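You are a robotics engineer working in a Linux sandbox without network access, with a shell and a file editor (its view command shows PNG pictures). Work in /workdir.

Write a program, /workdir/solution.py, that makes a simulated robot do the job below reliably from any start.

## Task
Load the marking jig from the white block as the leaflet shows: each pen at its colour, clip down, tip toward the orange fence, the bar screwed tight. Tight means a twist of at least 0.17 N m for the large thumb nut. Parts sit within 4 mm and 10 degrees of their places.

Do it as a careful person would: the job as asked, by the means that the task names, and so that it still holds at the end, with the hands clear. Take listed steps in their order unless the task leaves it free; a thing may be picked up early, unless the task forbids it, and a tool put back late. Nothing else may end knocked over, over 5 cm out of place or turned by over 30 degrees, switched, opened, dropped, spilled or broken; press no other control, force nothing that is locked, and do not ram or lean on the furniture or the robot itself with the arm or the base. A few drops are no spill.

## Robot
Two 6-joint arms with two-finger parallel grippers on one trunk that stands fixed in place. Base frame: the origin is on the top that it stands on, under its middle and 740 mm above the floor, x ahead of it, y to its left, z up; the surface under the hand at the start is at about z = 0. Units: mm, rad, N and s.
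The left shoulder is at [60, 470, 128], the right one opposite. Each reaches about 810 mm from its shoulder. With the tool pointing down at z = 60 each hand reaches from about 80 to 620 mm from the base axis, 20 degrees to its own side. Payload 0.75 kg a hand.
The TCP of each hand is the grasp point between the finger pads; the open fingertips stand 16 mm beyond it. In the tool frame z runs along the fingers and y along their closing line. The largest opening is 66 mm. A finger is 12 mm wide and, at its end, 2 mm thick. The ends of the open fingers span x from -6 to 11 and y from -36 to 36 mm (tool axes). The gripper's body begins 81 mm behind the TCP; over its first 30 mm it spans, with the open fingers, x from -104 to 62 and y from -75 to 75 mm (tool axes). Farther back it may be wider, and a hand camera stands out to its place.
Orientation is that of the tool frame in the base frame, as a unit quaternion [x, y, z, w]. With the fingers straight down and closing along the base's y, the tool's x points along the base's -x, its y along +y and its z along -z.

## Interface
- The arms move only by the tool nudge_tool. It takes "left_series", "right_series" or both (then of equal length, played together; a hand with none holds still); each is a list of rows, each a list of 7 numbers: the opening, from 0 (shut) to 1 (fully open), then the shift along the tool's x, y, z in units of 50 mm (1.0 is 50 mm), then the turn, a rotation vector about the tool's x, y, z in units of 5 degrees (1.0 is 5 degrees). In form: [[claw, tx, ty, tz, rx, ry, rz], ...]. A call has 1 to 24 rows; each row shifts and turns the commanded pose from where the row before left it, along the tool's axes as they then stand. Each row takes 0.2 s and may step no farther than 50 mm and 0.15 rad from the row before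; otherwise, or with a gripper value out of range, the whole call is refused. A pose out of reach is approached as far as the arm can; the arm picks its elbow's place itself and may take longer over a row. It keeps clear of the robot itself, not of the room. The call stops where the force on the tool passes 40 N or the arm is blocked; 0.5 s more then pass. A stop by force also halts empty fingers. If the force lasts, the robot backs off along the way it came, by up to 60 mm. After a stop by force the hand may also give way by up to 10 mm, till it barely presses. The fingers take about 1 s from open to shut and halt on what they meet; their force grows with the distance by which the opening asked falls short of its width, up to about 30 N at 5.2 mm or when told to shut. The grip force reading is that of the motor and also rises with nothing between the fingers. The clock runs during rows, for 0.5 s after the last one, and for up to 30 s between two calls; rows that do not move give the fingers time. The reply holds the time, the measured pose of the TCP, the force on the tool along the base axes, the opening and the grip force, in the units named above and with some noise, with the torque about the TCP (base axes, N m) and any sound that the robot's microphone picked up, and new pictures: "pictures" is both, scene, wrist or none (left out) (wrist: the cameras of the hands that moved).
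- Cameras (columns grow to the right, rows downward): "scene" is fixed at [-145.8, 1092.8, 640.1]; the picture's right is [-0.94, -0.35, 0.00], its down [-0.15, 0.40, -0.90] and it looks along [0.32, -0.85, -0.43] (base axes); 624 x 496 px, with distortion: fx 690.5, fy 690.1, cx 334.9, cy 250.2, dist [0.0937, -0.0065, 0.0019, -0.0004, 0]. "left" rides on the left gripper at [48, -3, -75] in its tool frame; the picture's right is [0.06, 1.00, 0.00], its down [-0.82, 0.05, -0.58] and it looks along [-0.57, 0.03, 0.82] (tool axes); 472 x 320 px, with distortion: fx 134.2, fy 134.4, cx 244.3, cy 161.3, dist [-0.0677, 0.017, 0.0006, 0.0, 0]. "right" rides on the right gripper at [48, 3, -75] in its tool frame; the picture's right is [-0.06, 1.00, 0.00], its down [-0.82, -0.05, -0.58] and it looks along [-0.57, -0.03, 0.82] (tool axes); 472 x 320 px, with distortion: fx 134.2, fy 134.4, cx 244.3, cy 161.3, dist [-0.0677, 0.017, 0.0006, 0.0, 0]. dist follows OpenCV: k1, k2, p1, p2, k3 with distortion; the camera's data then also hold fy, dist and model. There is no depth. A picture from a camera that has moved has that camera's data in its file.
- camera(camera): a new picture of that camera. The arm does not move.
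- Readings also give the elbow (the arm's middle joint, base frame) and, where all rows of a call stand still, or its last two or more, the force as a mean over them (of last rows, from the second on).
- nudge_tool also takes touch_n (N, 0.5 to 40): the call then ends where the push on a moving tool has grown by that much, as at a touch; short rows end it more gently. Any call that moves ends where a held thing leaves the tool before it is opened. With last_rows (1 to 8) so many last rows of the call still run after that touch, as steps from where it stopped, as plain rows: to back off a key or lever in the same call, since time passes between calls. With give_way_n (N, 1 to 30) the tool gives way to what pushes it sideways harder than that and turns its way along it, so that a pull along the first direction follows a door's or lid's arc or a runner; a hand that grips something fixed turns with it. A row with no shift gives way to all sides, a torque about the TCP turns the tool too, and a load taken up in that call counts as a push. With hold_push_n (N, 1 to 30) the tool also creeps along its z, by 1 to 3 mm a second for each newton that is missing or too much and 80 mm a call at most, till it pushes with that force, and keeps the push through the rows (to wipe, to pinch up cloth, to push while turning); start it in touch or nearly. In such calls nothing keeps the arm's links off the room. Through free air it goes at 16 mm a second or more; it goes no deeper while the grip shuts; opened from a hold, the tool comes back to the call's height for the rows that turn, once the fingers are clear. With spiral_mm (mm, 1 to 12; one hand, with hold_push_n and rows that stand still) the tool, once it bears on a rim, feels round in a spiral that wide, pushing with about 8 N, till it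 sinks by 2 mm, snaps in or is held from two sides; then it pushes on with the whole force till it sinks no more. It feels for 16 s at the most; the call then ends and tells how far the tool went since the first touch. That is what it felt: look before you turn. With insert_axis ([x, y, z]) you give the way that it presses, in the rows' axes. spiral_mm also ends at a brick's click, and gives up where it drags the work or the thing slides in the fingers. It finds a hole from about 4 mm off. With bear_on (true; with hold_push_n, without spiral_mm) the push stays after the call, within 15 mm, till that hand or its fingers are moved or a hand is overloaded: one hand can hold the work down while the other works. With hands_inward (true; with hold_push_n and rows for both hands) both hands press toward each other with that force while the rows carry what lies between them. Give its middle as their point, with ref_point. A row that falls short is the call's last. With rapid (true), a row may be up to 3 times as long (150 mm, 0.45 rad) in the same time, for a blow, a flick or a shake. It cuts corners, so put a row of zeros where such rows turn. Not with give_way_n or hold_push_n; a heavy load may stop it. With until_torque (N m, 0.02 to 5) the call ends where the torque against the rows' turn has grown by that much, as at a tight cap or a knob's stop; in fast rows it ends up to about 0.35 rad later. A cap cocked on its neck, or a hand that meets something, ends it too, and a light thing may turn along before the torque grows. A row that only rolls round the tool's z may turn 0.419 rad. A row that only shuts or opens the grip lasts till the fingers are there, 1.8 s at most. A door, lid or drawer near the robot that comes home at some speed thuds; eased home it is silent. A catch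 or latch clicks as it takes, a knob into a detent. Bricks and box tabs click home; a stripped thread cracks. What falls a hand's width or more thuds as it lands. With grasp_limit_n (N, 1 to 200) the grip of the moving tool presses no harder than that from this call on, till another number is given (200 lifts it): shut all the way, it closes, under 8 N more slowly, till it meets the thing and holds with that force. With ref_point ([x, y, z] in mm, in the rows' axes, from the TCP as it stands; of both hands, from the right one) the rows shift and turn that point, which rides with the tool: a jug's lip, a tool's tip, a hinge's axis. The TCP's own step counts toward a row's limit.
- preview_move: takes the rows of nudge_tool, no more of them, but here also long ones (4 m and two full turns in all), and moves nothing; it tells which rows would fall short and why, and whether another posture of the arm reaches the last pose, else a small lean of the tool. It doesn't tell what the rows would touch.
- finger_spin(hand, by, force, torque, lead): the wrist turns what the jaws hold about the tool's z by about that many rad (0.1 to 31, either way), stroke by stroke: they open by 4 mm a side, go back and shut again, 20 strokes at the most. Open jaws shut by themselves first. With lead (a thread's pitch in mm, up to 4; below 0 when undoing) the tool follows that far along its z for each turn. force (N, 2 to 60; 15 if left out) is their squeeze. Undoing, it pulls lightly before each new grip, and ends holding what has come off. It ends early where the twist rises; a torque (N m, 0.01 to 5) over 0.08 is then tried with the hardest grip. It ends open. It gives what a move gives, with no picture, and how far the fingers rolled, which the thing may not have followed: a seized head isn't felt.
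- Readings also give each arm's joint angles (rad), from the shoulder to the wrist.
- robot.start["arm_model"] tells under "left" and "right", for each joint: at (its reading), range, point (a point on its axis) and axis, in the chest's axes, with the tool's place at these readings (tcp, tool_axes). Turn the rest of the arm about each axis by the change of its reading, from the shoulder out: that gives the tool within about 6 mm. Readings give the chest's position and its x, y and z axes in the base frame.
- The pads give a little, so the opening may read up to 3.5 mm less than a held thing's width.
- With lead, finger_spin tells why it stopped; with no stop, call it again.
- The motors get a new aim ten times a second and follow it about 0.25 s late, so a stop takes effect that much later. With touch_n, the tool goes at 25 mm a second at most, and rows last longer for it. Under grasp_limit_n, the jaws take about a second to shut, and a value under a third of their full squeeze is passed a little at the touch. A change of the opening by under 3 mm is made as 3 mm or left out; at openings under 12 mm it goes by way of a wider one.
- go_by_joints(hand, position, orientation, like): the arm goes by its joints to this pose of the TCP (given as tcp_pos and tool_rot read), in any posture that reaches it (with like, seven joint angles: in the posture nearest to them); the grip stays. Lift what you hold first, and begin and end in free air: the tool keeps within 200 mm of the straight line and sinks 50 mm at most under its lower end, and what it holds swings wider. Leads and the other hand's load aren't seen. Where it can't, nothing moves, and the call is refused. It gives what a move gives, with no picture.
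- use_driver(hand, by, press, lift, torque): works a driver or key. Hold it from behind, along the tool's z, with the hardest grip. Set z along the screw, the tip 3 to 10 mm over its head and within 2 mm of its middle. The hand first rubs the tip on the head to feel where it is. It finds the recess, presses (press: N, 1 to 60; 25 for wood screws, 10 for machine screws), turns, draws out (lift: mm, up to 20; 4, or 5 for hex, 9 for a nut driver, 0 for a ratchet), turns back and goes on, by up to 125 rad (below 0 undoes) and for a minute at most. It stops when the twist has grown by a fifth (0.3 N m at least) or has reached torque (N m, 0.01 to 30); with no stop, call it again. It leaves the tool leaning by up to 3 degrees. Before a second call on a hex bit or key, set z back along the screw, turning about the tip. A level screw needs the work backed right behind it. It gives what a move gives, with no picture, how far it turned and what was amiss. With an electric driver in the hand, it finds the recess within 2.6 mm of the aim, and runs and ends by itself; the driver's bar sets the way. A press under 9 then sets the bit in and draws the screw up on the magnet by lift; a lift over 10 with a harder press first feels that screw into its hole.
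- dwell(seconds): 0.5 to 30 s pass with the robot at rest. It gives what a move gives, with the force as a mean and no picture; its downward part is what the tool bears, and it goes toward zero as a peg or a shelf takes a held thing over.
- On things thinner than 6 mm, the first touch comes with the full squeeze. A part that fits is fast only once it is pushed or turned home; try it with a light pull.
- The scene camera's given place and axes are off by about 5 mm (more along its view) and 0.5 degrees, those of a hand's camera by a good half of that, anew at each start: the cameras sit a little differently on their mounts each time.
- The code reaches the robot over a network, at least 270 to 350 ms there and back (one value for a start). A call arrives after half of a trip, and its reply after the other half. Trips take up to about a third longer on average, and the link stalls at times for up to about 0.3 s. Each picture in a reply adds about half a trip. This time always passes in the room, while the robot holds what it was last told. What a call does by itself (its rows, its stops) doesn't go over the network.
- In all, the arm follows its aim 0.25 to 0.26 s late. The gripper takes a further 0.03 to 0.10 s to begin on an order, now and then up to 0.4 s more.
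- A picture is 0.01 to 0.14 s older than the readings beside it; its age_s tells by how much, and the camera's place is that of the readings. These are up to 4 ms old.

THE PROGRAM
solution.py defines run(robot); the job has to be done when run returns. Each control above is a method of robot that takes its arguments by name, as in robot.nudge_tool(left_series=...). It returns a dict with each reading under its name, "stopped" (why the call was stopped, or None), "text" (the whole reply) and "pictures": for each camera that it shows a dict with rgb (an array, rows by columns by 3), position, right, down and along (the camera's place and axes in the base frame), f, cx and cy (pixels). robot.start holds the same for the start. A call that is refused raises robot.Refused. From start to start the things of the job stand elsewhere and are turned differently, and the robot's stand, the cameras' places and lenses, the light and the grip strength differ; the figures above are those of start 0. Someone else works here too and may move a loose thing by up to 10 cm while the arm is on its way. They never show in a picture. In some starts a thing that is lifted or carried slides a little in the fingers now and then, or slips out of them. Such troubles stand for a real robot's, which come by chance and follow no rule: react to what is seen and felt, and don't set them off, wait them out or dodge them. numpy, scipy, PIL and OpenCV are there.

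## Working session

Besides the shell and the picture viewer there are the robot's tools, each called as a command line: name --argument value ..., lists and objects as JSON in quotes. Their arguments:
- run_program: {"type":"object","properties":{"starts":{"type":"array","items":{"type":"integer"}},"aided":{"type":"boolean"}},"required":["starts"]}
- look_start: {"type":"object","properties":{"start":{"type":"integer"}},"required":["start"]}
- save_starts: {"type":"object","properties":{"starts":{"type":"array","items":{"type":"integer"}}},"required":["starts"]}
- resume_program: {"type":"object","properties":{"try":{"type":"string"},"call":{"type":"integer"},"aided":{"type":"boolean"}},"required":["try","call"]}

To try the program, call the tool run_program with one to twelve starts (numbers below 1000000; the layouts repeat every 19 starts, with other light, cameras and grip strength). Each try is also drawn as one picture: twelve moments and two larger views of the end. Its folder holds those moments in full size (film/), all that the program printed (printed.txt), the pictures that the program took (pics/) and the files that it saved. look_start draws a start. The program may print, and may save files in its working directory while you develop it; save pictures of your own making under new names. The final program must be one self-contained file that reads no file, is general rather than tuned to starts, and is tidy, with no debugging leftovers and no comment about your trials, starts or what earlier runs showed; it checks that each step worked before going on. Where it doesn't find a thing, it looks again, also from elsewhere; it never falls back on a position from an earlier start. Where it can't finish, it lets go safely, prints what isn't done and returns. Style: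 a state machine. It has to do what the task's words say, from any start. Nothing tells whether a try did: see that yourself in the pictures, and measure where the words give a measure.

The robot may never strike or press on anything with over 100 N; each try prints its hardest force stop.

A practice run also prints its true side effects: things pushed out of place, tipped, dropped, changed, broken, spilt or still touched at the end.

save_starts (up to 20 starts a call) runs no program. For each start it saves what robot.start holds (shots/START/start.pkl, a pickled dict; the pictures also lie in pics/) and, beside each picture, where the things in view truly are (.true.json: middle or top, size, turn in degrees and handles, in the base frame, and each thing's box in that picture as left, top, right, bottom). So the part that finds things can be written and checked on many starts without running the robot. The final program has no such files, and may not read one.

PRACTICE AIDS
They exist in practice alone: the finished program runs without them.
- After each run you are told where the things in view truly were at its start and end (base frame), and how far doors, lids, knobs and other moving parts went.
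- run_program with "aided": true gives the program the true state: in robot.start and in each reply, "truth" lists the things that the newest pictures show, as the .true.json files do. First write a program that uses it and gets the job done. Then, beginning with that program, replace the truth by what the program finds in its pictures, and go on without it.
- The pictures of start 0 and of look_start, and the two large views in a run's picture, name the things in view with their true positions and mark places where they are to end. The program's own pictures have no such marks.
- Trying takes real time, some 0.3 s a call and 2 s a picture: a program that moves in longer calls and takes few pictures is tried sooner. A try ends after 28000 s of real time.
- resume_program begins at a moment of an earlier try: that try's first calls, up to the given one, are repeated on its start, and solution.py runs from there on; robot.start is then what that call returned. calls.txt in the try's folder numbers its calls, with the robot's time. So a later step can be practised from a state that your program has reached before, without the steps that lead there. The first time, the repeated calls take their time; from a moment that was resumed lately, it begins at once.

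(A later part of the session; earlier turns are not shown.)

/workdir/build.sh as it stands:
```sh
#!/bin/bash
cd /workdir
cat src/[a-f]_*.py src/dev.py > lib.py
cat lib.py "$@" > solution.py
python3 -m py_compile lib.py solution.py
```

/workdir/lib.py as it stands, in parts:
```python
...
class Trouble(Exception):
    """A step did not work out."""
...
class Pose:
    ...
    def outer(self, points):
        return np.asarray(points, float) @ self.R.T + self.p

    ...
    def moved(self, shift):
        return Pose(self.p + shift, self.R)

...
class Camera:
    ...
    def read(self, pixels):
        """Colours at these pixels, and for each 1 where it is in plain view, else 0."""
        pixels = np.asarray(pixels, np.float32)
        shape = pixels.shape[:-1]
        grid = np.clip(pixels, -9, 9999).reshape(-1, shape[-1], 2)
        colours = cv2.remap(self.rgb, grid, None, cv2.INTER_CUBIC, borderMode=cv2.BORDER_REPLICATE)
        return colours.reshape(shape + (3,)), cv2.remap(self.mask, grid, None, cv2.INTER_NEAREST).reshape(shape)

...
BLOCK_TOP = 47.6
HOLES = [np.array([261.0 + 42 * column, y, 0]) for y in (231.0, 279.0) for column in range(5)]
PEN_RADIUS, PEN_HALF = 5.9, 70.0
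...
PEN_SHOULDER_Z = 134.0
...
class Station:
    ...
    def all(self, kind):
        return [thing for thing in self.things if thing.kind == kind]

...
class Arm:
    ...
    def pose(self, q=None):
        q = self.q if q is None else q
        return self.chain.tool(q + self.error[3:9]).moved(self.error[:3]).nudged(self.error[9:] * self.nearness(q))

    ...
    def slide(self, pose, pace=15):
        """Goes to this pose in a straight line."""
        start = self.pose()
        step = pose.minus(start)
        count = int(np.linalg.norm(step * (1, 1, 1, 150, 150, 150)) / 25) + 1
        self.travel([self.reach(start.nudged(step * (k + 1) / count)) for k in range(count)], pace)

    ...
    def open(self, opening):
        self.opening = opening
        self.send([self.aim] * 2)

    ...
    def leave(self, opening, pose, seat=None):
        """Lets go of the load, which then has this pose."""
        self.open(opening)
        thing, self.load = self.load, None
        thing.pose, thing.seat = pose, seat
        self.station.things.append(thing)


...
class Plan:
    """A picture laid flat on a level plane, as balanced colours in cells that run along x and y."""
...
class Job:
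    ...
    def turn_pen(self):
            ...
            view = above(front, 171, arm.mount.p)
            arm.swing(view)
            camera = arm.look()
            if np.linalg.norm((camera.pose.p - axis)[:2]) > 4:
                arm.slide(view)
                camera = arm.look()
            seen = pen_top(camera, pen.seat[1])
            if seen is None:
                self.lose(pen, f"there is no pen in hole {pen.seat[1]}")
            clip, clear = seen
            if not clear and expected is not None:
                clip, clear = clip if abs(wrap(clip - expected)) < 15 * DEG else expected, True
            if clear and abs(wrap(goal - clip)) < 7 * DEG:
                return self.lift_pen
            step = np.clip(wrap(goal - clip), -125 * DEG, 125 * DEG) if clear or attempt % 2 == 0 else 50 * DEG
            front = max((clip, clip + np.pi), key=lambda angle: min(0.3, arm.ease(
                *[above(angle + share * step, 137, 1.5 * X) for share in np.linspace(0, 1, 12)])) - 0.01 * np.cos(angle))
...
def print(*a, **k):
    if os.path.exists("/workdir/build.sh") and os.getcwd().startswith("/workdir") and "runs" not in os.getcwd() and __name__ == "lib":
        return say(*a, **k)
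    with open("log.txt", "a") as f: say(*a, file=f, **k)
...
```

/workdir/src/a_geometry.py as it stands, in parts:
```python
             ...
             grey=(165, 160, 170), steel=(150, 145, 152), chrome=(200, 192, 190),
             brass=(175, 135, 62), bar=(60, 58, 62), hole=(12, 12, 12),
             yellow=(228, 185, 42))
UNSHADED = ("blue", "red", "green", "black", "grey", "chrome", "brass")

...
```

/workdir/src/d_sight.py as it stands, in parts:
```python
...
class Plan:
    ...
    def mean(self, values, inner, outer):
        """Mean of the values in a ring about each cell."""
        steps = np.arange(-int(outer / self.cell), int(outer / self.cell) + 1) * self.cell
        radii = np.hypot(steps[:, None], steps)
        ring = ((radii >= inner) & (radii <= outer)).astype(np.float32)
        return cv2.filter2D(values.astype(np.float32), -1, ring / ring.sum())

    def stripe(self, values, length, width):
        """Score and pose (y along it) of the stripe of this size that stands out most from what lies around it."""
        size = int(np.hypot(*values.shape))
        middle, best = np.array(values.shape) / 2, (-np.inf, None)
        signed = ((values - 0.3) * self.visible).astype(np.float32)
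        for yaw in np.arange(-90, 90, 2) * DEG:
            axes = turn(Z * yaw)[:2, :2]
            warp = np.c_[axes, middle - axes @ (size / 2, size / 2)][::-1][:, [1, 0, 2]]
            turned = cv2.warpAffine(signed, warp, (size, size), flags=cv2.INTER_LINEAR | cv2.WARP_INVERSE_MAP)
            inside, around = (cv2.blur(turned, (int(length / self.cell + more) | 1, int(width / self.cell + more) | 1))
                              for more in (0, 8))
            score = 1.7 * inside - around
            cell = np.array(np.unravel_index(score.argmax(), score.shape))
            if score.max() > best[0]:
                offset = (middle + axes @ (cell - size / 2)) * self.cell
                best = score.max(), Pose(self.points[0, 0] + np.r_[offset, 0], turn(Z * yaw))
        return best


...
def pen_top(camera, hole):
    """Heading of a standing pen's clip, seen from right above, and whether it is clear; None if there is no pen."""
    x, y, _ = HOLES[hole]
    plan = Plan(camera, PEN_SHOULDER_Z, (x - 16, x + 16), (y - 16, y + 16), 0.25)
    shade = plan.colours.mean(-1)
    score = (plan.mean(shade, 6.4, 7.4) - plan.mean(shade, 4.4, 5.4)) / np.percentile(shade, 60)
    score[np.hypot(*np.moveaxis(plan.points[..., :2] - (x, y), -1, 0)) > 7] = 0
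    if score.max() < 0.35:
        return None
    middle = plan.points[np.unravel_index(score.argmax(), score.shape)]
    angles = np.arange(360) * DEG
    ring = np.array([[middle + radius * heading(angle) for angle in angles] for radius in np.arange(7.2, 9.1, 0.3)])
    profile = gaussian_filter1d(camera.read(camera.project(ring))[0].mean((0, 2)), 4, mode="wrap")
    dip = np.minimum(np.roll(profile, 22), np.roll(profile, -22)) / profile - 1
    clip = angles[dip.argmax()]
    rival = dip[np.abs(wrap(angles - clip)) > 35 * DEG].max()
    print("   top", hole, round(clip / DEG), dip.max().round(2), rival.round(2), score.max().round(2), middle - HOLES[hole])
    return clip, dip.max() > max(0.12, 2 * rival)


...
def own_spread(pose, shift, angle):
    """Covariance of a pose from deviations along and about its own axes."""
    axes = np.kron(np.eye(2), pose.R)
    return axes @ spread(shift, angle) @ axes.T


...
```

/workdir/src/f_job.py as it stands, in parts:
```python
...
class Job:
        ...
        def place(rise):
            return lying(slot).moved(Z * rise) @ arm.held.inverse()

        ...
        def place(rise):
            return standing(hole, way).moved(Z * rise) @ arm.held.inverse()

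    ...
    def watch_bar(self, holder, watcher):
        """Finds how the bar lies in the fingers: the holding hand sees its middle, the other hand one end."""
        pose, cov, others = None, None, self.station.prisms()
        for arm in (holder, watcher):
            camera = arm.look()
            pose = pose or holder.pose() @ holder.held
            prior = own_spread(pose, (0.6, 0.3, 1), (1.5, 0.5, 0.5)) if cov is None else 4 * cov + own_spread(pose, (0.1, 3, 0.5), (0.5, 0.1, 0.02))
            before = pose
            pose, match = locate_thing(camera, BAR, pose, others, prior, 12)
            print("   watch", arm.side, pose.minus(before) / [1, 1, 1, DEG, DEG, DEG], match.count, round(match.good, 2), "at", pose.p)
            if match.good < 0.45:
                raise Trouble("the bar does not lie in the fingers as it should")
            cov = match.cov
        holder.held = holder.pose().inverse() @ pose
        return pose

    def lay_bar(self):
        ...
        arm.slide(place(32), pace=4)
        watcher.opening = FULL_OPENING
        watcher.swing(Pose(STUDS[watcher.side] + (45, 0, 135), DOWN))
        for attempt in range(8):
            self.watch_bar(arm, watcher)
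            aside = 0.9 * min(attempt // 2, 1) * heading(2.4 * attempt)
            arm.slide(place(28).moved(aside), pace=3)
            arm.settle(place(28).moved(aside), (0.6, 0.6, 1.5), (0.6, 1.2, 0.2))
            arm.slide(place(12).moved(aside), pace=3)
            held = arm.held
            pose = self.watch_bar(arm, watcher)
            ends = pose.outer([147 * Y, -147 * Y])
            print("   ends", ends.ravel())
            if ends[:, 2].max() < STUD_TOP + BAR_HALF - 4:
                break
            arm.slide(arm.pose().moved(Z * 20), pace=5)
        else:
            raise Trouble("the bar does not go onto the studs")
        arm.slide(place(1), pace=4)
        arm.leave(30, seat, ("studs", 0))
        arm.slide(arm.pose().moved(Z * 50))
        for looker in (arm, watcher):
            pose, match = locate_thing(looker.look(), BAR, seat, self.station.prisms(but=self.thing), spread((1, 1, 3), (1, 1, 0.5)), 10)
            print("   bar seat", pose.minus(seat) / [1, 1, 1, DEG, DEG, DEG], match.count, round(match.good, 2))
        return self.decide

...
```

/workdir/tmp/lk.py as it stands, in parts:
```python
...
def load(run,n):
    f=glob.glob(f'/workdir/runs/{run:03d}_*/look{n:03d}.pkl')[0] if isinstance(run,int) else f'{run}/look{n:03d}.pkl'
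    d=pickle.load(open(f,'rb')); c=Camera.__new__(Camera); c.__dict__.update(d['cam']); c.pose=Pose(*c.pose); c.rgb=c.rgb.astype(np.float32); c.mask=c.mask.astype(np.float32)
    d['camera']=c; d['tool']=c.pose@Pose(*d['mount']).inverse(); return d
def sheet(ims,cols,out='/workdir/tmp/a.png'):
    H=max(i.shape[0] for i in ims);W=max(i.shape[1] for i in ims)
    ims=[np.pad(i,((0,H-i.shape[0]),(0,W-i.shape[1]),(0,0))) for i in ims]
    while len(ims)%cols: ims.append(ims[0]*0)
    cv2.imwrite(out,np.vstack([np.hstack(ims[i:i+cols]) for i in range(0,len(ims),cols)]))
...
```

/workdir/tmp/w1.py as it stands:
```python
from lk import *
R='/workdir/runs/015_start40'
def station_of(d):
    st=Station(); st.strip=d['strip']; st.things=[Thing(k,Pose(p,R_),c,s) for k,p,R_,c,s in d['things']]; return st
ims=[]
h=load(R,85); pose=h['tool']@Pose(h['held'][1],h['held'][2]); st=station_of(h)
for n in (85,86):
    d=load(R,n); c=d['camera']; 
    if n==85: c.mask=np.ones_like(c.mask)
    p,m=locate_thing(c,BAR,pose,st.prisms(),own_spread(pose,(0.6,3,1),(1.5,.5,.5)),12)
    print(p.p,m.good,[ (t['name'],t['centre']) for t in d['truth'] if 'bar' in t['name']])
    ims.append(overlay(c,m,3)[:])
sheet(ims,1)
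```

View /workdir/tmp/a.png

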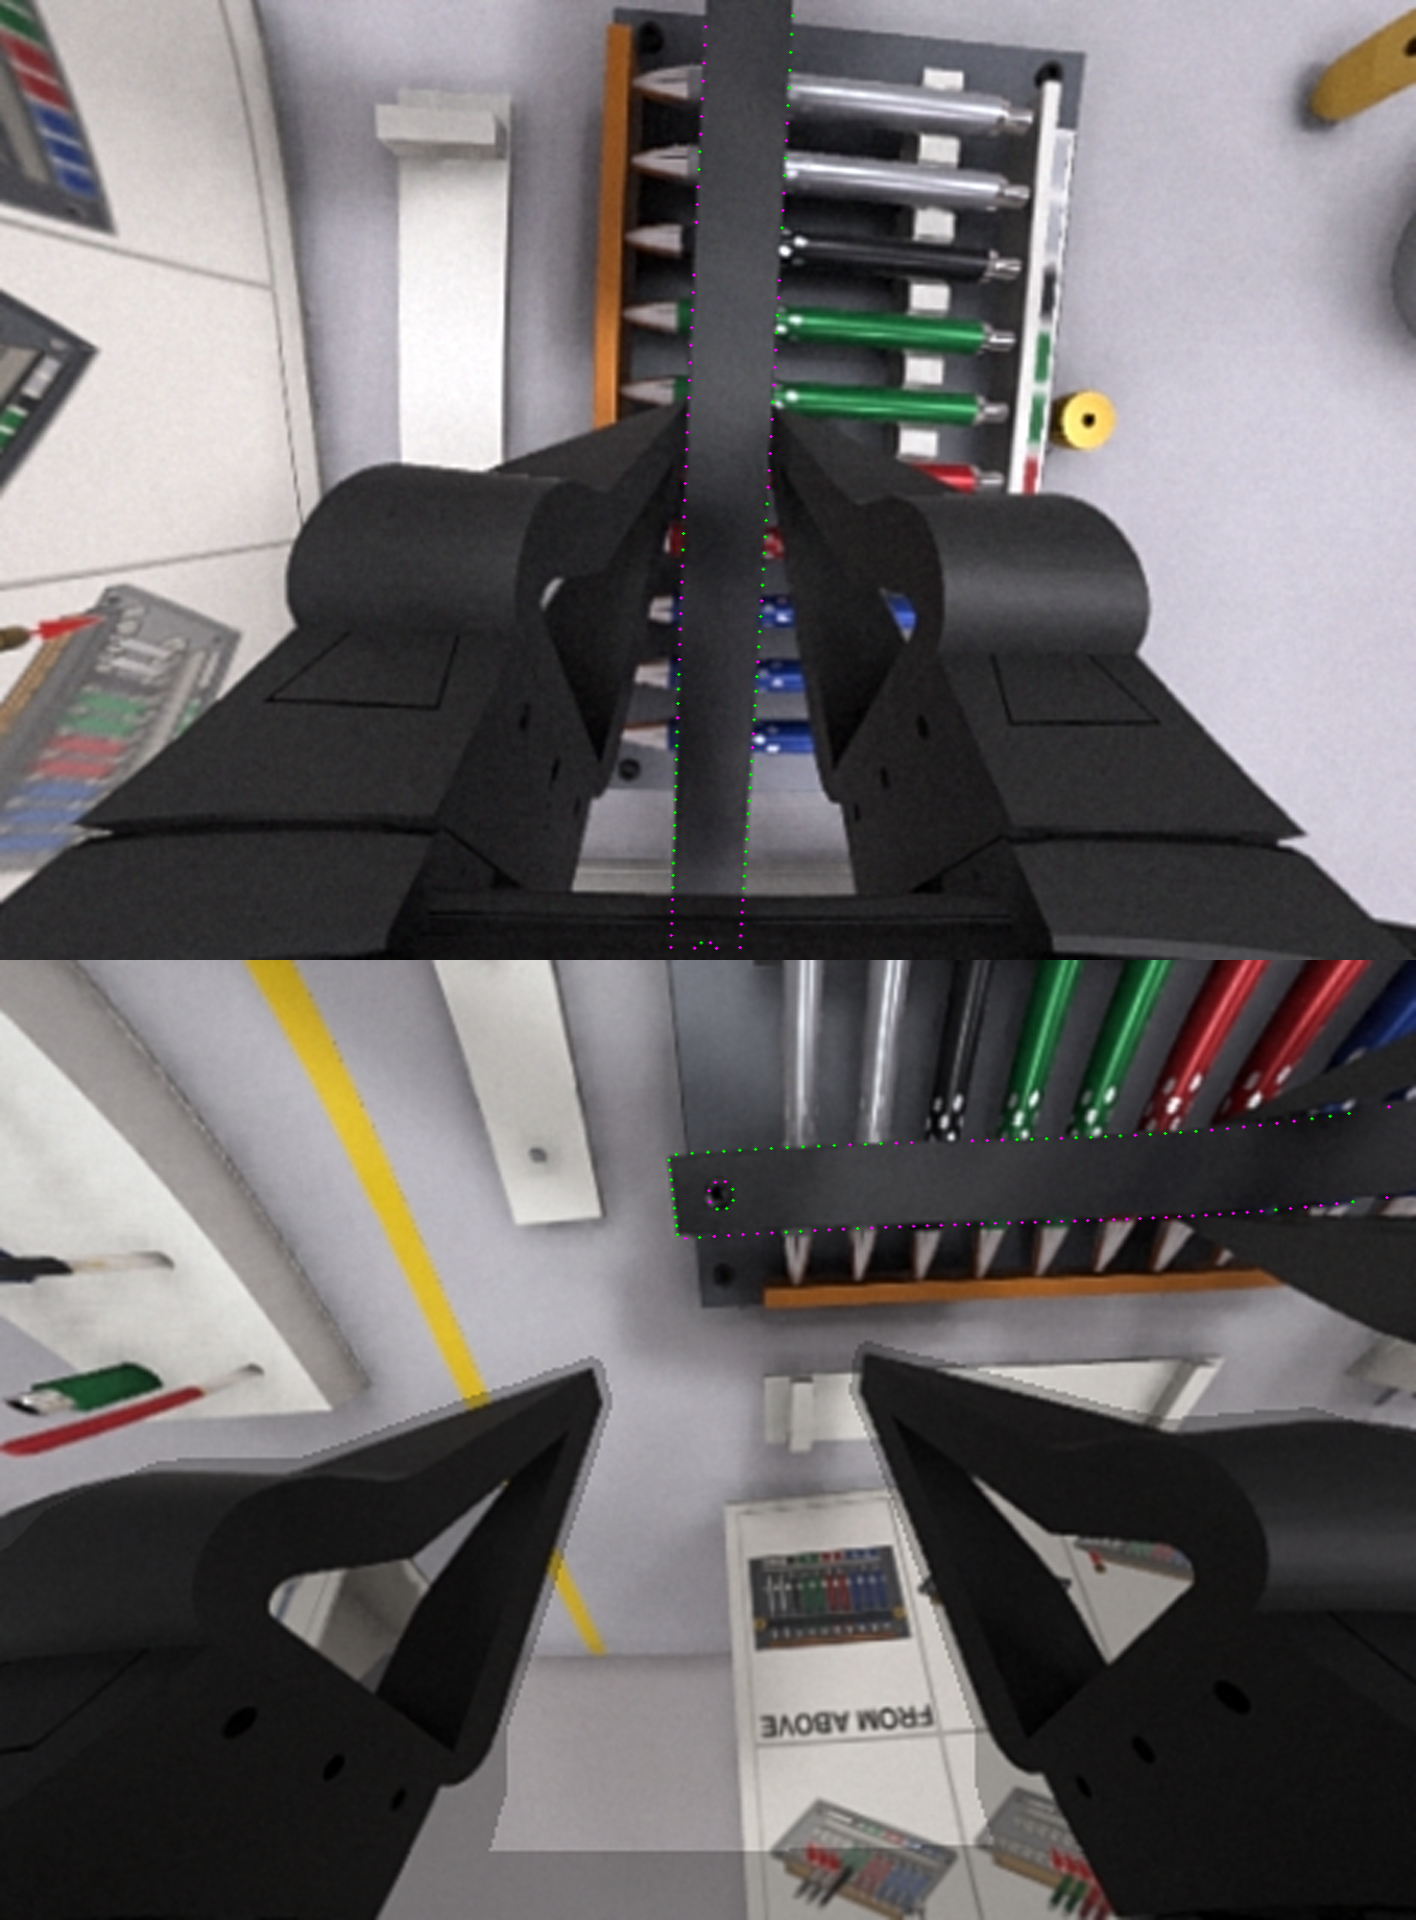

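```bash
cd /workdir; grep -n -B1 "top \|no pen" runs/015_start41/log.txt | cut -c1-160 | tail -32; cd tmp; cat > w2.py <<'E'
from lk import *
import re
ims=[]
for R in ('/workdir/runs/015_start40','/workdir/runs/015_start41'):
    L=open(R+'/log.txt').read().splitlines()
    for a,b in zip(L,L[1:]):
        if b.startswith('   top') or 'no pen in hole' in b:
            n=int(a.split()[1]); hole=int(b.split()[1]) if b.startswith('   top') else int(b.split()[-1])
            c=load(R,n)['camera']; x,y,_=HOLES[hole]
            pl=Plan(c,PEN_SHOULDER_Z,(x-16,x+16),(y-16,y+16),0.2)
            im=np.clip(pl.colours*200,0,255).astype(np.uint8)[...,::-1].copy(); cv2.putText(im,f'{R[-2:]} {n} '+(b.split()[5] if b.startswith('   top') else 'X'),(2,12),0,0.45,(0,200,255),1); ims.append(im)
sheet(ims,8)
E
python3 w2.py
```

```text
20-look 11 left t=69 n=485 good=0.88 tool [ 0.1 -0.6  0.9] [-0.   0.1  0. ] 
21:   top 5 167 0.4 0.06 0.57 [  0.25   0.5  134.  ]
22-look 12 left t=87 n=53 good=0.98 tool [-0.4  0.3  0. ] [ 0.1  0.1 -0. ] 
23:   top 5 272 0.34 0.1 0.52 [ -0.5    0.75 134.  ]
--
35-look 18 left t=136 n=267 good=0.87 tool [ 1.3  0.1 -0.2] [-0.1  0.1 -0.1] 
36:   top 3 201 0.16 0.03 0.54 [  0.   0. 134.]
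37-look 19 left t=154 n=355 good=0.85 tool [-0.3 -0.2  0.5] [-0.3  0.1  0.2] 
38:   top 3 74 0.1 0.08 0.4 [ -0.25   1.   134.  ]
--
50-look 25 left t=203 n=380 good=0.84 tool [0.5 0.5 0.2] [-0.1 -0.1  0.1] 
51:   top 1 187 0.21 0.05 0.5 [ -0.25   0.25 134.  ]
52-look 26 left t=221 n=379 good=0.80 tool [ 0.9 -0.6  1. ] [-0.3  0.5  0. ] 
53:   top 1 19 0.06 0.03 0.42 [  0.5  -0.5 134. ]
--
65-look 32 left t=271 n=187 good=0.91 tool [1.5 0.2 0.1] [-0.1  0.2  0.1] 
66:   top 8 177 0.15 0.07 0.56 [  0.25   0.   134.  ]
67-look 33 left t=289 n=51 good=1.00 tool [ 0.1  0.8 -0.2] [ 0.1 -0.  -0.1] 
68:turn_pen: there is no pen in hole 8
```

View /workdir/tmp/a.png

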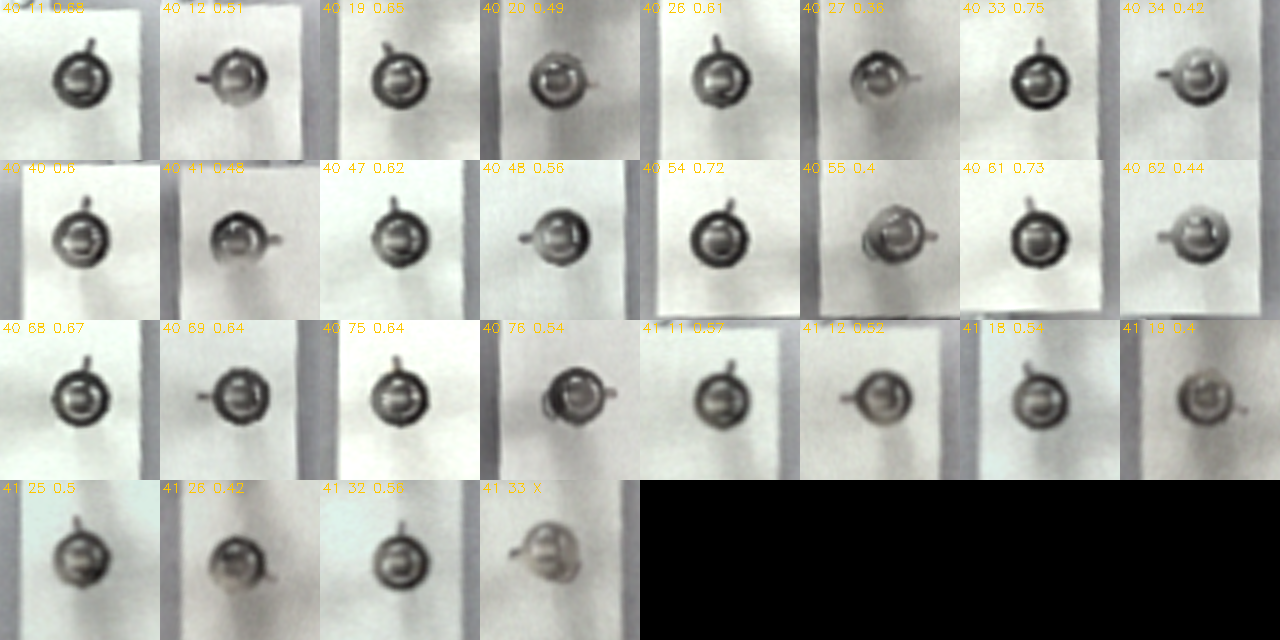

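```bash
cd /workdir; python3 - <<'E'
import re
p='src/d_sight.py'; s=open(p).read()
s=s.replace('''    def stripe(self''','''    def roundness(self, values, radius):
        """For each cell, the share of a circle about it across which the values rise outwards."""
        slopes = np.array(np.gradient(cv2.GaussianBlur(values, None, 0.4 / self.cell), self.cell))
        slopes /= np.hypot(np.linalg.norm(slopes, axis=0), 0.03)
        steps = np.arange(-int(radius / self.cell) - 3, int(radius / self.cell) + 4) * self.cell
        outward = np.array(np.meshgrid(steps, steps, indexing="ij")) / radius
        ring = np.abs(np.linalg.norm(outward, axis=0) - 1) * radius < 0.4
        return sum(cv2.filter2D(slope, -1, part * ring / ring.sum()) for slope, part in zip(slopes, outward))

    def stripe(self''')
s=s.replace('''    shade = plan.colours.mean(-1)
    score = (plan.mean(shade, 6.4, 7.4) - plan.mean(shade, 4.4, 5.4)) / np.percentile(shade, 60)
''','''    score = plan.roundness(plan.colours.mean(-1), PEN_RADIUS)
''').replace("if score.max() < 0.35:","if score.max() < 0.55:")
open(p,'w').write(s)
p='src/a_geometry.py'; s=open(p).read()
s=s.replace("bar=(60, 58, 62)","bar=(90, 87, 95)").replace('"chrome", "brass")','"chrome", "brass", "bar")')
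open(p,'w').write(s)
E
./build.sh; cd tmp; cat >> w2.py <<'E'
for R in ('/workdir/runs/015_start40','/workdir/runs/015_start41'):
    L=open(R+'/log.txt').read().splitlines()
    for a,b in zip(L,L[1:]):
        if b.startswith('   top') or 'no pen in hole' in b:
            n=int(a.split()[1]); hole=int(b.split()[1]) if b.startswith('   top') else int(b.split()[-1])
            d=load(R,n); c=d['camera']; pen_top(c,hole)
            for h in range(10):
                if not any(t[4]==('hole',h) for t in d['things']) and np.linalg.norm(HOLES[h]-HOLES[hole])<50:
                    z=c.pose.p[2]; x,y,_=c.pose.p+(HOLES[h]+Z*BLOCK_TOP-c.pose.p)*(z-134)/(z-BLOCK_TOP)
                    pl=Plan(c,134,(x-16,x+16),(y-16,y+16),.25)
                    if pl.visible.all(): print('        empty',pl.roundness(pl.colours.mean(-1),5.9)[36:-36,36:-36].max().round(2))
E
python3 w2.py; python3 w1.py; cat p11.py | head -30
```

```text
   top 5 166 0.6 0.04 0.99 [  0.25   0.25 134.  ]
   top 5 271 0.83 0.06 0.95 [ -0.5    0.25 134.  ]
   top 3 203 0.28 0.06 0.98 [  0.25   0.25 134.  ]
   top 3 16 0.06 0.06 0.98 [  0.25  -0.5  134.  ]
   top 1 187 0.6 0.02 0.98 [  0.25   0.25 134.  ]
   top 1 12 0.11 0.06 0.75 [  0.5   -0.25 134.  ]
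   top 8 180 0.46 0.03 0.99 [  0.75   0.   134.  ]
        empty 0.26
   top 8 266 0.51 0.03 0.91 [ -0.5    0.25 134.  ]
   top 0 173 0.71 0.08 0.98 [  0.25   0.25 134.  ]
        empty 0.35
        empty 0.33
   top 0 89 0.42 0.06 0.87 [ -0.25  -0.5  134.  ]
        empty 0.45
   top 6 192 0.52 0.06 0.98 [  0.     0.25 134.  ]
        empty 0.34
   top 6 273 0.37 0.05 0.9 [ -0.75   0.25 134.  ]
        empty 0.4
   top 4 163 0.52 0.05 0.99 [  0.25  -0.25 134.  ]
   top 4 85 0.18 0.04 0.95 [ -1.25   3.25 134.  ]
        empty 0.36
   top 9 196 0.38 0.06 0.99 [  0.25   0.   134.  ]
        empty 0.32
   top 9 271 0.3 0.04 0.96 [ -0.75   0.25 134.  ]
        empty 0.37
   top 7 172 0.6 0.06 0.99 [  0.     0.25 134.  ]
        empty 0.36
   top 7 270 0.41 0.05 0.99 [ -0.75   0.5  134.  ]
        empty 0.35
        empty 0.41
   top 2 185 0.48 0.04 0.99 [  0.   0. 134.]
        empty 0.4
        empty 0.4
   top 2 93 0.17 0.06 0.97 [ -1.     3.25 134.  ]
        empty 0.33
        empty 0.46
   top 5 166 0.49 0.06 0.98 [  0.5    0.25 134.  ]
   top 5 271 0.39 0.1 0.98 [ -0.5   1.  134. ]
   top 3 202 0.21 0.03 0.98 [  0.5    0.25 134.  ]
   top 3 74 0.1 0.08 0.96 [ -0.25   1.   134.  ]
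   top 1 189 0.27 0.05 0.98 [  0.    0.5 134. ]
   top 1 18 0.07 0.03 0.94 [  0.75  -0.5  134.  ]
   top 8 179 0.17 0.06 0.99 [  0.75   0.25 134.  ]
        empty 0.38
   top 8 273 0.3 0.05 0.82 [ -1.75  -1.5  134.  ]
[346.47   0.85  70.82] 0.5789473684210527 [('clamp bar', array([347.,   1.,  72.]))]
[346.91   1.44  69.91] 0.5 [('clamp bar', array([347.,   1.,  71.]))]
import sys; sys.path.insert(0,'/workdir/tmp')
from ds import *
S=Station(); sol=Solids(S.fixed())
for L in range(19):
    T=[(c,t) for n,c,t in seen(L) if n=='clamp bar'][0]
    line=f'{L} {T[0]} {T[1]["yaw"]} {T[1]["tilt"]}'
    for k in (8,9,10,11):
        try: d=load(RUNS[L],k)
        except Exception: continue
        c=d['camera']
        if k>8 and np.linalg.norm(c.pose.p[:2]-T[0][:2])>130 or k>8 and c.pose.p[2]<215: continue
        p=rough_bar(c,20)
        if p is None: line+=' | none'; continue
        p0=p
        p,m=locate_thing(c,BAR,p,S.fixed(),own_spread(p,(3,3,6),(2,0.5,1)),14)
        p1=p
        p,m=locate_thing(c,BAR,p,S.fixed(),own_spread(p,(1.5,1.5,3),(1,0.5,0.5)),8)
        r=rest_bar(p,sol)
        line+=f' | {k} {(p.p-T[0]).round(1)} t{np.arcsin(p.R[2,1])/DEG:.1f} g{m.good:.2f} rest {r.p[2]-T[0][2]:.1f} t{np.arcsin(r.R[2,1])/DEG:.1f}'
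    print(line)
```

```bash
cd /workdir; python3 - <<'E'
p='src/d_sight.py'; s=open(p).read()
s=s.replace("if score.max() < 0.55:\n        return None\n    middle","if score.max() < 0.6:\n        return None\n    middle")
open(p,'w').write(s)
p='src/f_job.py'; s=open(p).read()
s=s.replace('''            if match.good < 0.45:
                raise Trouble("the bar does not lie''','''            if match.good < 0.33:
                raise Trouble("the bar does not lie''')
a=s.index("            arm.slide(place(12).moved(aside), pace=3)"); b=s.index("        else:\n            raise Trouble(\"the bar does not go onto")
s=s[:a]+'''            arm.slide(place(1).moved(aside), pace=3)
            height = arm.pose().outer(arm.held.p)[2] - seat.p[2]
            print("   bar height", height.round(1), arm.reply[arm.side + "_ft_force"])
            if height < 6:
                break
            arm.slide(place(32), pace=5)
'''+s[b:]
s=s.replace('''        arm.slide(place(1), pace=4)
        arm.leave(30, seat, ("studs", 0))''','''        arm.leave(30, seat, ("studs", 0))''')
s=s.replace("own_spread(pose, (0.6, 0.3, 1), (1.5, 0.5, 0.5))","own_spread(pose, (0.6, 0.3, 0.5), (0.7, 0.5, 0.5))").replace("own_spread(pose, (0.1, 3, 0.5), (0.5, 0.1, 0.02))","own_spread(pose, (0.1, 4, 0.2), (0.2, 0.1, 0.02))")
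open(p,'w').write(s)
E
./build.sh
```

```text
(no output)
```

run_program --starts '[42,43,44,45,46,47]' --aided true

```text
start 42: the program ran to its end; ended at 1477 s after 653 calls; force stops 0; side effects: none; picture: runs/016_start42/film.png
truly, at the start (base frame, mm): thick pen middle [301.0, 331.0, 76.0], turned 8.0 degrees; thick pen middle [259.0, 380.0, 76.0], turned -14.0 degrees; thick pen middle [385.0, 330.0, 76.0], turned 20.0 degrees; thick pen middle [385.0, 379.0, 76.0], turned 0.0 degrees; thick pen middle [259.0, 331.0, 76.0], turned -6.0 degrees; thick pen middle [301.0, 379.0, 76.0], turned 12.0 degrees; thick pen middle [427.0, 332.0, 76.0], turned -18.0 degrees; thick pen middle [343.0, 331.0, 76.0], turned 5.0 degrees; thick pen middle [427.0, 378.0, 76.0], turned 16.0 degrees; thick pen middle [343.0, 379.0, 76.0], turned -9.0 degrees; clamp bar middle [453.0, -39.0, 20.0], turned -89.0 degrees; large thumb nut middle [208.0, -156.0, 8.0], turned 30.0 degrees; large thumb nut middle [239.0, -207.0, 8.0], turned 109.0 degrees; pen grip middle [405.0, -345.0, 33.0], turned -70.0 degrees; pen grip middle [355.0, -345.0, 33.0], turned -90.0 degrees; pen grip middle [305.0, -345.0, 33.0], turned -60.0 degrees
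truly, at the end (base frame, mm): thick pen middle [313.0, 217.0, 27.0], turned 90.0 degrees; thick pen middle [312.0, 165.0, 27.0], turned 90.0 degrees; thick pen middle [312.0, 191.0, 27.0], turned -90.0 degrees; thick pen middle [313.0, 113.0, 27.0], turned 90.0 degrees; thick pen middle [314.0, 139.0, 27.0], turned 90.0 degrees; thick pen middle [312.0, 61.0, 27.0], turned 90.0 degrees; thick pen middle [313.0, 87.0, 27.0], turned 90.0 degrees; thick pen middle [311.0, 35.0, 27.0], turned -90.0 degrees; thick pen middle [312.0, -17.0, 27.0], turned 90.0 degrees; thick pen middle [311.0, 9.0, 27.0], turned -90.0 degrees; clamp bar middle [347.0, 99.0, 41.0], turned -90.0 degrees; large thumb nut middle [347.0, -47.0, 55.0], turned 10.0 degrees; large thumb nut middle [347.0, 247.0, 55.0], turned 15.0 degrees; ink refill middle [254.0, -286.0, 52.0], turned -90.0 degrees; ink refill middle [304.0, -286.0, 52.0], turned -90.0 degrees; ink refill middle [354.0, -286.0, 52.0], turned -90.0 degrees
lay_pen: the pen does not lie right in slot 7
lift_nut: the nut is no longer there
lift_nut: the nut is not where it was seen
lift_nut: the nut is not where it was seen
set_nut: the nut has slid in the fingers
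The jig is loaded.

start 43: the program ran to its end; ended at 1405 s after 602 calls; force stops 0; side effects: none; picture: runs/016_start43/film.png
truly, at the start (base frame, mm): thick pen middle [251.0, 281.0, 76.0], turned 8.0 degrees; thick pen middle [209.0, 330.0, 76.0], turned -14.0 degrees; thick pen middle [335.0, 280.0, 76.0], turned 20.0 degrees; thick pen middle [335.0, 329.0, 76.0], turned 0.0 degrees; thick pen middle [209.0, 281.0, 76.0], turned -6.0 degrees; thick pen middle [251.0, 329.0, 76.0], turned 12.0 degrees; thick pen middle [377.0, 282.0, 76.0], turned -18.0 degrees; thick pen middle [293.0, 281.0, 76.0], turned 5.0 degrees; thick pen middle [377.0, 328.0, 76.0], turned 16.0 degrees; thick pen middle [293.0, 329.0, 76.0], turned -9.0 degrees; clamp bar middle [375.0, 67.0, 20.0], turned -81.0 degrees; large thumb nut middle [402.0, -142.0, 8.0], turned -86.0 degrees; large thumb nut middle [107.0, 81.0, 8.0], turned -75.0 degrees; pen grip middle [355.0, -395.0, 33.0], turned -70.0 degrees; ink refill middle [354.0, -336.0, 52.0], turned -90.0 degrees; pen grip middle [305.0, -395.0, 33.0], turned -90.0 degrees
truly, at the end (base frame, mm): thick pen middle [263.0, 167.0, 27.0], turned -90.0 degrees; thick pen middle [263.0, 115.0, 27.0], turned 90.0 degrees; thick pen middle [262.0, 141.0, 27.0], turned -90.0 degrees; thick pen middle [262.0, 63.0, 27.0], turned -90.0 degrees; thick pen middle [263.0, 89.0, 27.0], turned 90.0 degrees; thick pen middle [263.0, 11.0, 27.0], turned -90.0 degrees; thick pen middle [264.0, 37.0, 27.0], turned -90.0 degrees; thick pen middle [261.0, -15.0, 27.0], turned 90.0 degrees; thick pen middle [263.0, -67.0, 27.0], turned 90.0 degrees; thick pen middle [261.0, -41.0, 27.0], turned 90.0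 degrees; clamp bar middle [296.0, 49.0, 41.0], turned -90.0 degrees; large thumb nut middle [297.0, -97.0, 55.0], turned 56.0 degrees; large thumb nut middle [318.0, 184.0, 24.0], turned 107.0 degrees; ink refill middle [204.0, -336.0, 52.0], turned -90.0 degrees; pen grip middle [205.0, -395.0, 33.0], turned -80.0 degrees; pen grip middle [255.0, -395.0, 33.0], turned -60.0 degrees
set_nut: the nut has slid in the fingers
set_nut: the nut has slid in the fingers
lift_nut: the nut is no longer there
set_nut: the nut has slid in the fingers
lift_nut: the nut is no longer there
lift_nut: the nut is no longer there
set_nut: the nut has slid in the fingers
Not done: the left nut

start 44: the program ran to its end; ended at 1593 s after 650 calls; force stops 0; side effects: none; picture: runs/016_start44/film.png
truly, at the start (base frame, mm): thick pen middle [301.0, 231.0, 76.0], turned 8.0 degrees; thick pen middle [259.0, 280.0, 76.0], turned -14.0 degrees; thick pen middle [385.0, 230.0, 76.0], turned 20.0 degrees; thick pen middle [385.0, 279.0, 76.0], turned 0.0 degrees; thick pen middle [259.0, 231.0, 76.0], turned -6.0 degrees; thick pen middle [301.0, 279.0, 76.0], turned 12.0 degrees; thick pen middle [427.0, 232.0, 76.0], turned -18.0 degrees; thick pen middle [343.0, 231.0, 76.0], turned 5.0 degrees; thick pen middle [427.0, 278.0, 76.0], turned 16.0 degrees; thick pen middle [343.0, 279.0, 76.0], turned -9.0 degrees; clamp bar middle [467.0, -4.0, 22.0], turned -89.0 degrees; large thumb nut middle [152.0, -278.0, 8.0], turned 91.0 degrees; large thumb nut middle [241.0, -184.0, 8.0], turned -145.0 degrees; leaflet middle [609.0, 71.0, 133.0], turned -85.0 degrees; ink refill middle [304.0, -386.0, 52.0], turned -90.0 degrees; ink refill middle [254.0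, -386.0, 52.0], turned -90.0 degrees
truly, at the end (base frame, mm): thick pen middle [312.0, 117.0, 27.0], turned 90.0 degrees; thick pen middle [314.0, 65.0, 27.0], turned 90.0 degrees; thick pen middle [313.0, 91.0, 27.0], turned -90.0 degrees; thick pen middle [313.0, 13.0, 27.0], turned 90.0 degrees; thick pen middle [314.0, 39.0, 27.0], turned -90.0 degrees; thick pen middle [314.0, -39.0, 27.0], turned 90.0 degrees; thick pen middle [312.0, -13.0, 27.0], turned -90.0 degrees; thick pen middle [314.0, -65.0, 27.0], turned -90.0 degrees; thick pen middle [314.0, -117.0, 27.0], turned -90.0 degrees; thick pen middle [313.0, -91.0, 27.0], turned 90.0 degrees; clamp bar middle [347.0, 0.0, 41.0], turned -90.0 degrees; large thumb nut middle [347.0, -147.0, 55.0], turned 76.0 degrees; large thumb nut middle [135.0, -79.0, 8.0], turned 96.0 degrees; ink refill middle [254.0, -386.0, 52.0], turned -90.0 degrees; ink refill middle [304.0, -386.0, 52.0], turned -90.0 degrees; ink refill middle [354.0, -386.0, 52.0], turned -90.0 degrees
set_nut: the nut has slid in the fingers
set_nut: the nut has slid in the fingers
set_nut: the nut has slid in the fingers
set_nut: the nut has slid in the fingers
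set_nut: the nut has slid in the fingers
set_nut: the nut has slid in the fingers
lift_nut: the nut is no longer there
Not done: the left nut

start 45: the program ran to its end; ended at 1142 s after 505 calls; force stops 0; side effects: none; picture: runs/016_start45/film.png
truly, at the start (base frame, mm): thick pen middle [301.0, 231.0, 76.0], turned 8.0 degrees; thick pen middle [259.0, 280.0, 76.0], turned -14.0 degrees; thick pen middle [385.0, 230.0, 76.0], turned 20.0 degrees; thick pen middle [385.0, 279.0, 76.0], turned 0.0 degrees; thick pen middle [259.0, 231.0, 76.0], turned -6.0 degrees; thick pen middle [301.0, 279.0, 76.0], turned 12.0 degrees; thick pen middle [427.0, 232.0, 76.0], turned -18.0 degrees; thick pen middle [343.0, 231.0, 76.0], turned 5.0 degrees; thick pen middle [427.0, 278.0, 76.0], turned 16.0 degrees; thick pen middle [343.0, 279.0, 76.0], turned -9.0 degrees; clamp bar middle [448.0, -37.0, 22.0], turned -84.0 degrees; large thumb nut middle [167.0, -69.0, 8.0], turned -143.0 degrees; large thumb nut middle [201.0, -178.0, 8.0], turned -126.0 degrees; leaflet middle [598.0, 55.0, 133.0], turned -92.0 degrees; ink refill middle [304.0, -386.0, 52.0], turned -90.0 degrees; ink refill middle [254.0, -386.0, 52.0], turned -90.0 degrees
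truly, at the end (base frame, mm): thick pen middle [313.0, 117.0, 27.0], turned 90.0 degrees; thick pen middle [312.0, 65.0, 27.0], turned -90.0 degrees; thick pen middle [312.0, 91.0, 27.0], turned -90.0 degrees; thick pen middle [313.0, 13.0, 27.0], turned 90.0 degrees; thick pen middle [313.0, 39.0, 27.0], turned 90.0 degrees; thick pen middle [313.0, -39.0, 27.0], turned 90.0 degrees; thick pen middle [312.0, -13.0, 27.0], turned -90.0 degrees; thick pen middle [312.0, -65.0, 27.0], turned 90.0 degrees; thick pen middle [313.0, -117.0, 27.0], turned 90.0 degrees; thick pen middle [312.0, -91.0, 27.0], turned 90.0 degrees; clamp bar middle [347.0, -1.0, 41.0], turned -90.0 degrees; large thumb nut middle [347.0, 147.0, 55.0], turned -162.0 degrees; large thumb nut middle [347.0, -147.0, 55.0], turned 26.0 degrees; ink refill middle [254.0, -386.0, 52.0], turned -90.0 degrees; ink refill middle [304.0, -386.0, 52.0], turned -90.0 degrees; ink refill middle [354.0, -386.0, 52.0], turned -90.0 degrees
set_nut: the nut has slid in the fingers
The jig is loaded.

start 46: the program ran to its end; ended at 1164 s after 537 calls; force stops 0; side effects: none; picture: runs/016_start46/film.png
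truly, at the start (base frame, mm): thick pen middle [251.0, 231.0, 76.0], turned 8.0 degrees; thick pen middle [209.0, 280.0, 76.0], turned -14.0 degrees; thick pen middle [335.0, 230.0, 76.0], turned 20.0 degrees; thick pen middle [335.0, 279.0, 76.0], turned 0.0 degrees; thick pen middle [209.0, 231.0, 76.0], turned -6.0 degrees; thick pen middle [251.0, 279.0, 76.0], turned 12.0 degrees; thick pen middle [377.0, 232.0, 76.0], turned -18.0 degrees; thick pen middle [293.0, 231.0, 76.0], turned 5.0 degrees; thick pen middle [377.0, 278.0, 76.0], turned 16.0 degrees; thick pen middle [293.0, 279.0, 76.0], turned -9.0 degrees; clamp bar middle [378.0, 17.0, 15.0], turned 95.0 degrees; large thumb nut middle [355.0, -283.0, 8.0], turned -174.0 degrees; large thumb nut middle [184.0, -273.0, 8.0], turned -99.0 degrees; pen grip middle [355.0, -445.0, 33.0], turned -70.0 degrees; ink refill middle [354.0, -386.0, 52.0], turned -90.0 degrees; pen grip middle [305.0, -445.0, 33.0], turned -90.0 degrees
truly, at the end (base frame, mm): thick pen middle [262.0, 117.0, 27.0], turned 90.0 degrees; thick pen middle [264.0, 65.0, 27.0], turned 90.0 degrees; thick pen middle [263.0, 91.0, 27.0], turned 90.0 degrees; thick pen middle [263.0, 13.0, 27.0], turned 90.0 degrees; thick pen middle [262.0, 39.0, 27.0], turned 90.0 degrees; thick pen middle [262.0, -39.0, 27.0], turned 90.0 degrees; thick pen middle [262.0, -13.0, 27.0], turned -90.0 degrees; thick pen middle [261.0, -65.0, 27.0], turned -90.0 degrees; thick pen middle [260.0, -117.0, 27.0], turned -90.0 degrees; thick pen middle [262.0, -91.0, 27.0], turned -90.0 degrees; clamp bar middle [297.0, -1.0, 41.0], turned 90.0 degrees; large thumb nut middle [84.0, -140.0, 8.0], turned 9.0 degrees; large thumb nut middle [184.0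, -273.0, 8.0], turned -99.0 degrees; ink refill middle [204.0, -386.0, 52.0], turned -90.0 degrees; ink refill middle [254.0, -386.0, 52.0], turned -90.0 degrees; ink refill middle [304.0, -386.0, 52.0], turned -90.0 degrees
turn_pen: the left fingers shut to 15.1 mm instead of 10.5
lay_bar: the bar does not lie in the fingers as it should
lift_nut: the nut is no longer there
lift_nut: the nut is no longer there
set_nut: the nut has slid in the fingers
lift_nut: the nut is no longer there
lift_nut: the nut is no longer there
Not done: the right nut, the left nut

start 47: the program ran to its end; ended at 1083 s after 505 calls; force stops 0; side effects: none; picture: runs/016_start47/film.png
truly, at the start (base frame, mm): thick pen middle [301.0, 231.0, 76.0], turned 8.0 degrees; thick pen middle [259.0, 280.0, 76.0], turned -14.0 degrees; thick pen middle [385.0, 230.0, 76.0], turned 20.0 degrees; thick pen middle [385.0, 279.0, 76.0], turned 0.0 degrees; thick pen middle [259.0, 231.0, 76.0], turned -6.0 degrees; thick pen middle [301.0, 279.0, 76.0], turned 12.0 degrees; thick pen middle [427.0, 232.0, 76.0], turned -18.0 degrees; thick pen middle [343.0, 231.0, 76.0], turned 5.0 degrees; thick pen middle [427.0, 278.0, 76.0], turned 16.0 degrees; thick pen middle [343.0, 279.0, 76.0], turned -9.0 degrees; clamp bar middle [460.0, 0.0, 22.0], turned -90.0 degrees; large thumb nut middle [120.0, -136.0, 8.0], turned 171.0 degrees; large thumb nut middle [135.0, -292.0, 8.0], turned -152.0 degrees; pen grip middle [405.0, -445.0, 33.0], turned -70.0 degrees; ink refill middle [404.0, -386.0, 52.0], turned -90.0 degrees; pen grip middle [355.0, -445.0, 33.0], turned -90.0 degrees
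truly, at the end (base frame, mm): thick pen middle [312.0, 117.0, 27.0], turned 90.0 degrees; thick pen middle [312.0, 65.0, 27.0], turned 90.0 degrees; thick pen middle [311.0, 91.0, 27.0], turned -90.0 degrees; thick pen middle [311.0, 13.0, 27.0], turned -90.0 degrees; thick pen middle [313.0, 39.0, 27.0], turned 90.0 degrees; thick pen middle [312.0, -39.0, 27.0], turned 90.0 degrees; thick pen middle [311.0, -13.0, 27.0], turned 90.0 degrees; thick pen middle [311.0, -65.0, 27.0], turned 90.0 degrees; thick pen middle [310.0, -117.0, 27.0], turned -90.0 degrees; thick pen middle [313.0, -91.0, 27.0], turned -90.0 degrees; clamp bar middle [347.0, 0.0, 41.0], turned -90.0 degrees; large thumb nut middle [347.0, -147.0, 55.0], turned 151.0 degrees; large thumb nut middle [65.0, -338.0, 8.0], turned -152.0 degrees; ink refill middle [254.0, -386.0, 52.0], turned -90.0 degrees; pen grip middle [255.0, -445.0, 33.0], turned -80.0 degrees; ink refill middle [304.0, -386.0, 52.0], turned -90.0 degrees
lift_nut: the nut is no longer there
lift_nut: the nut is not where it was seen
lift_nut: the nut is not where it was seen
lift_nut: the right fingers shut to 0.0 mm instead of 23.3
lift_nut: the right fingers shut to 0.0 mm instead of 23.3
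recover: nudge_tool was refused: row 1 steps farther than a row can; nothing moved
recover: nudge_tool was refused: row 1 steps farther than a row can; nothing moved
Not done: the left nut
```

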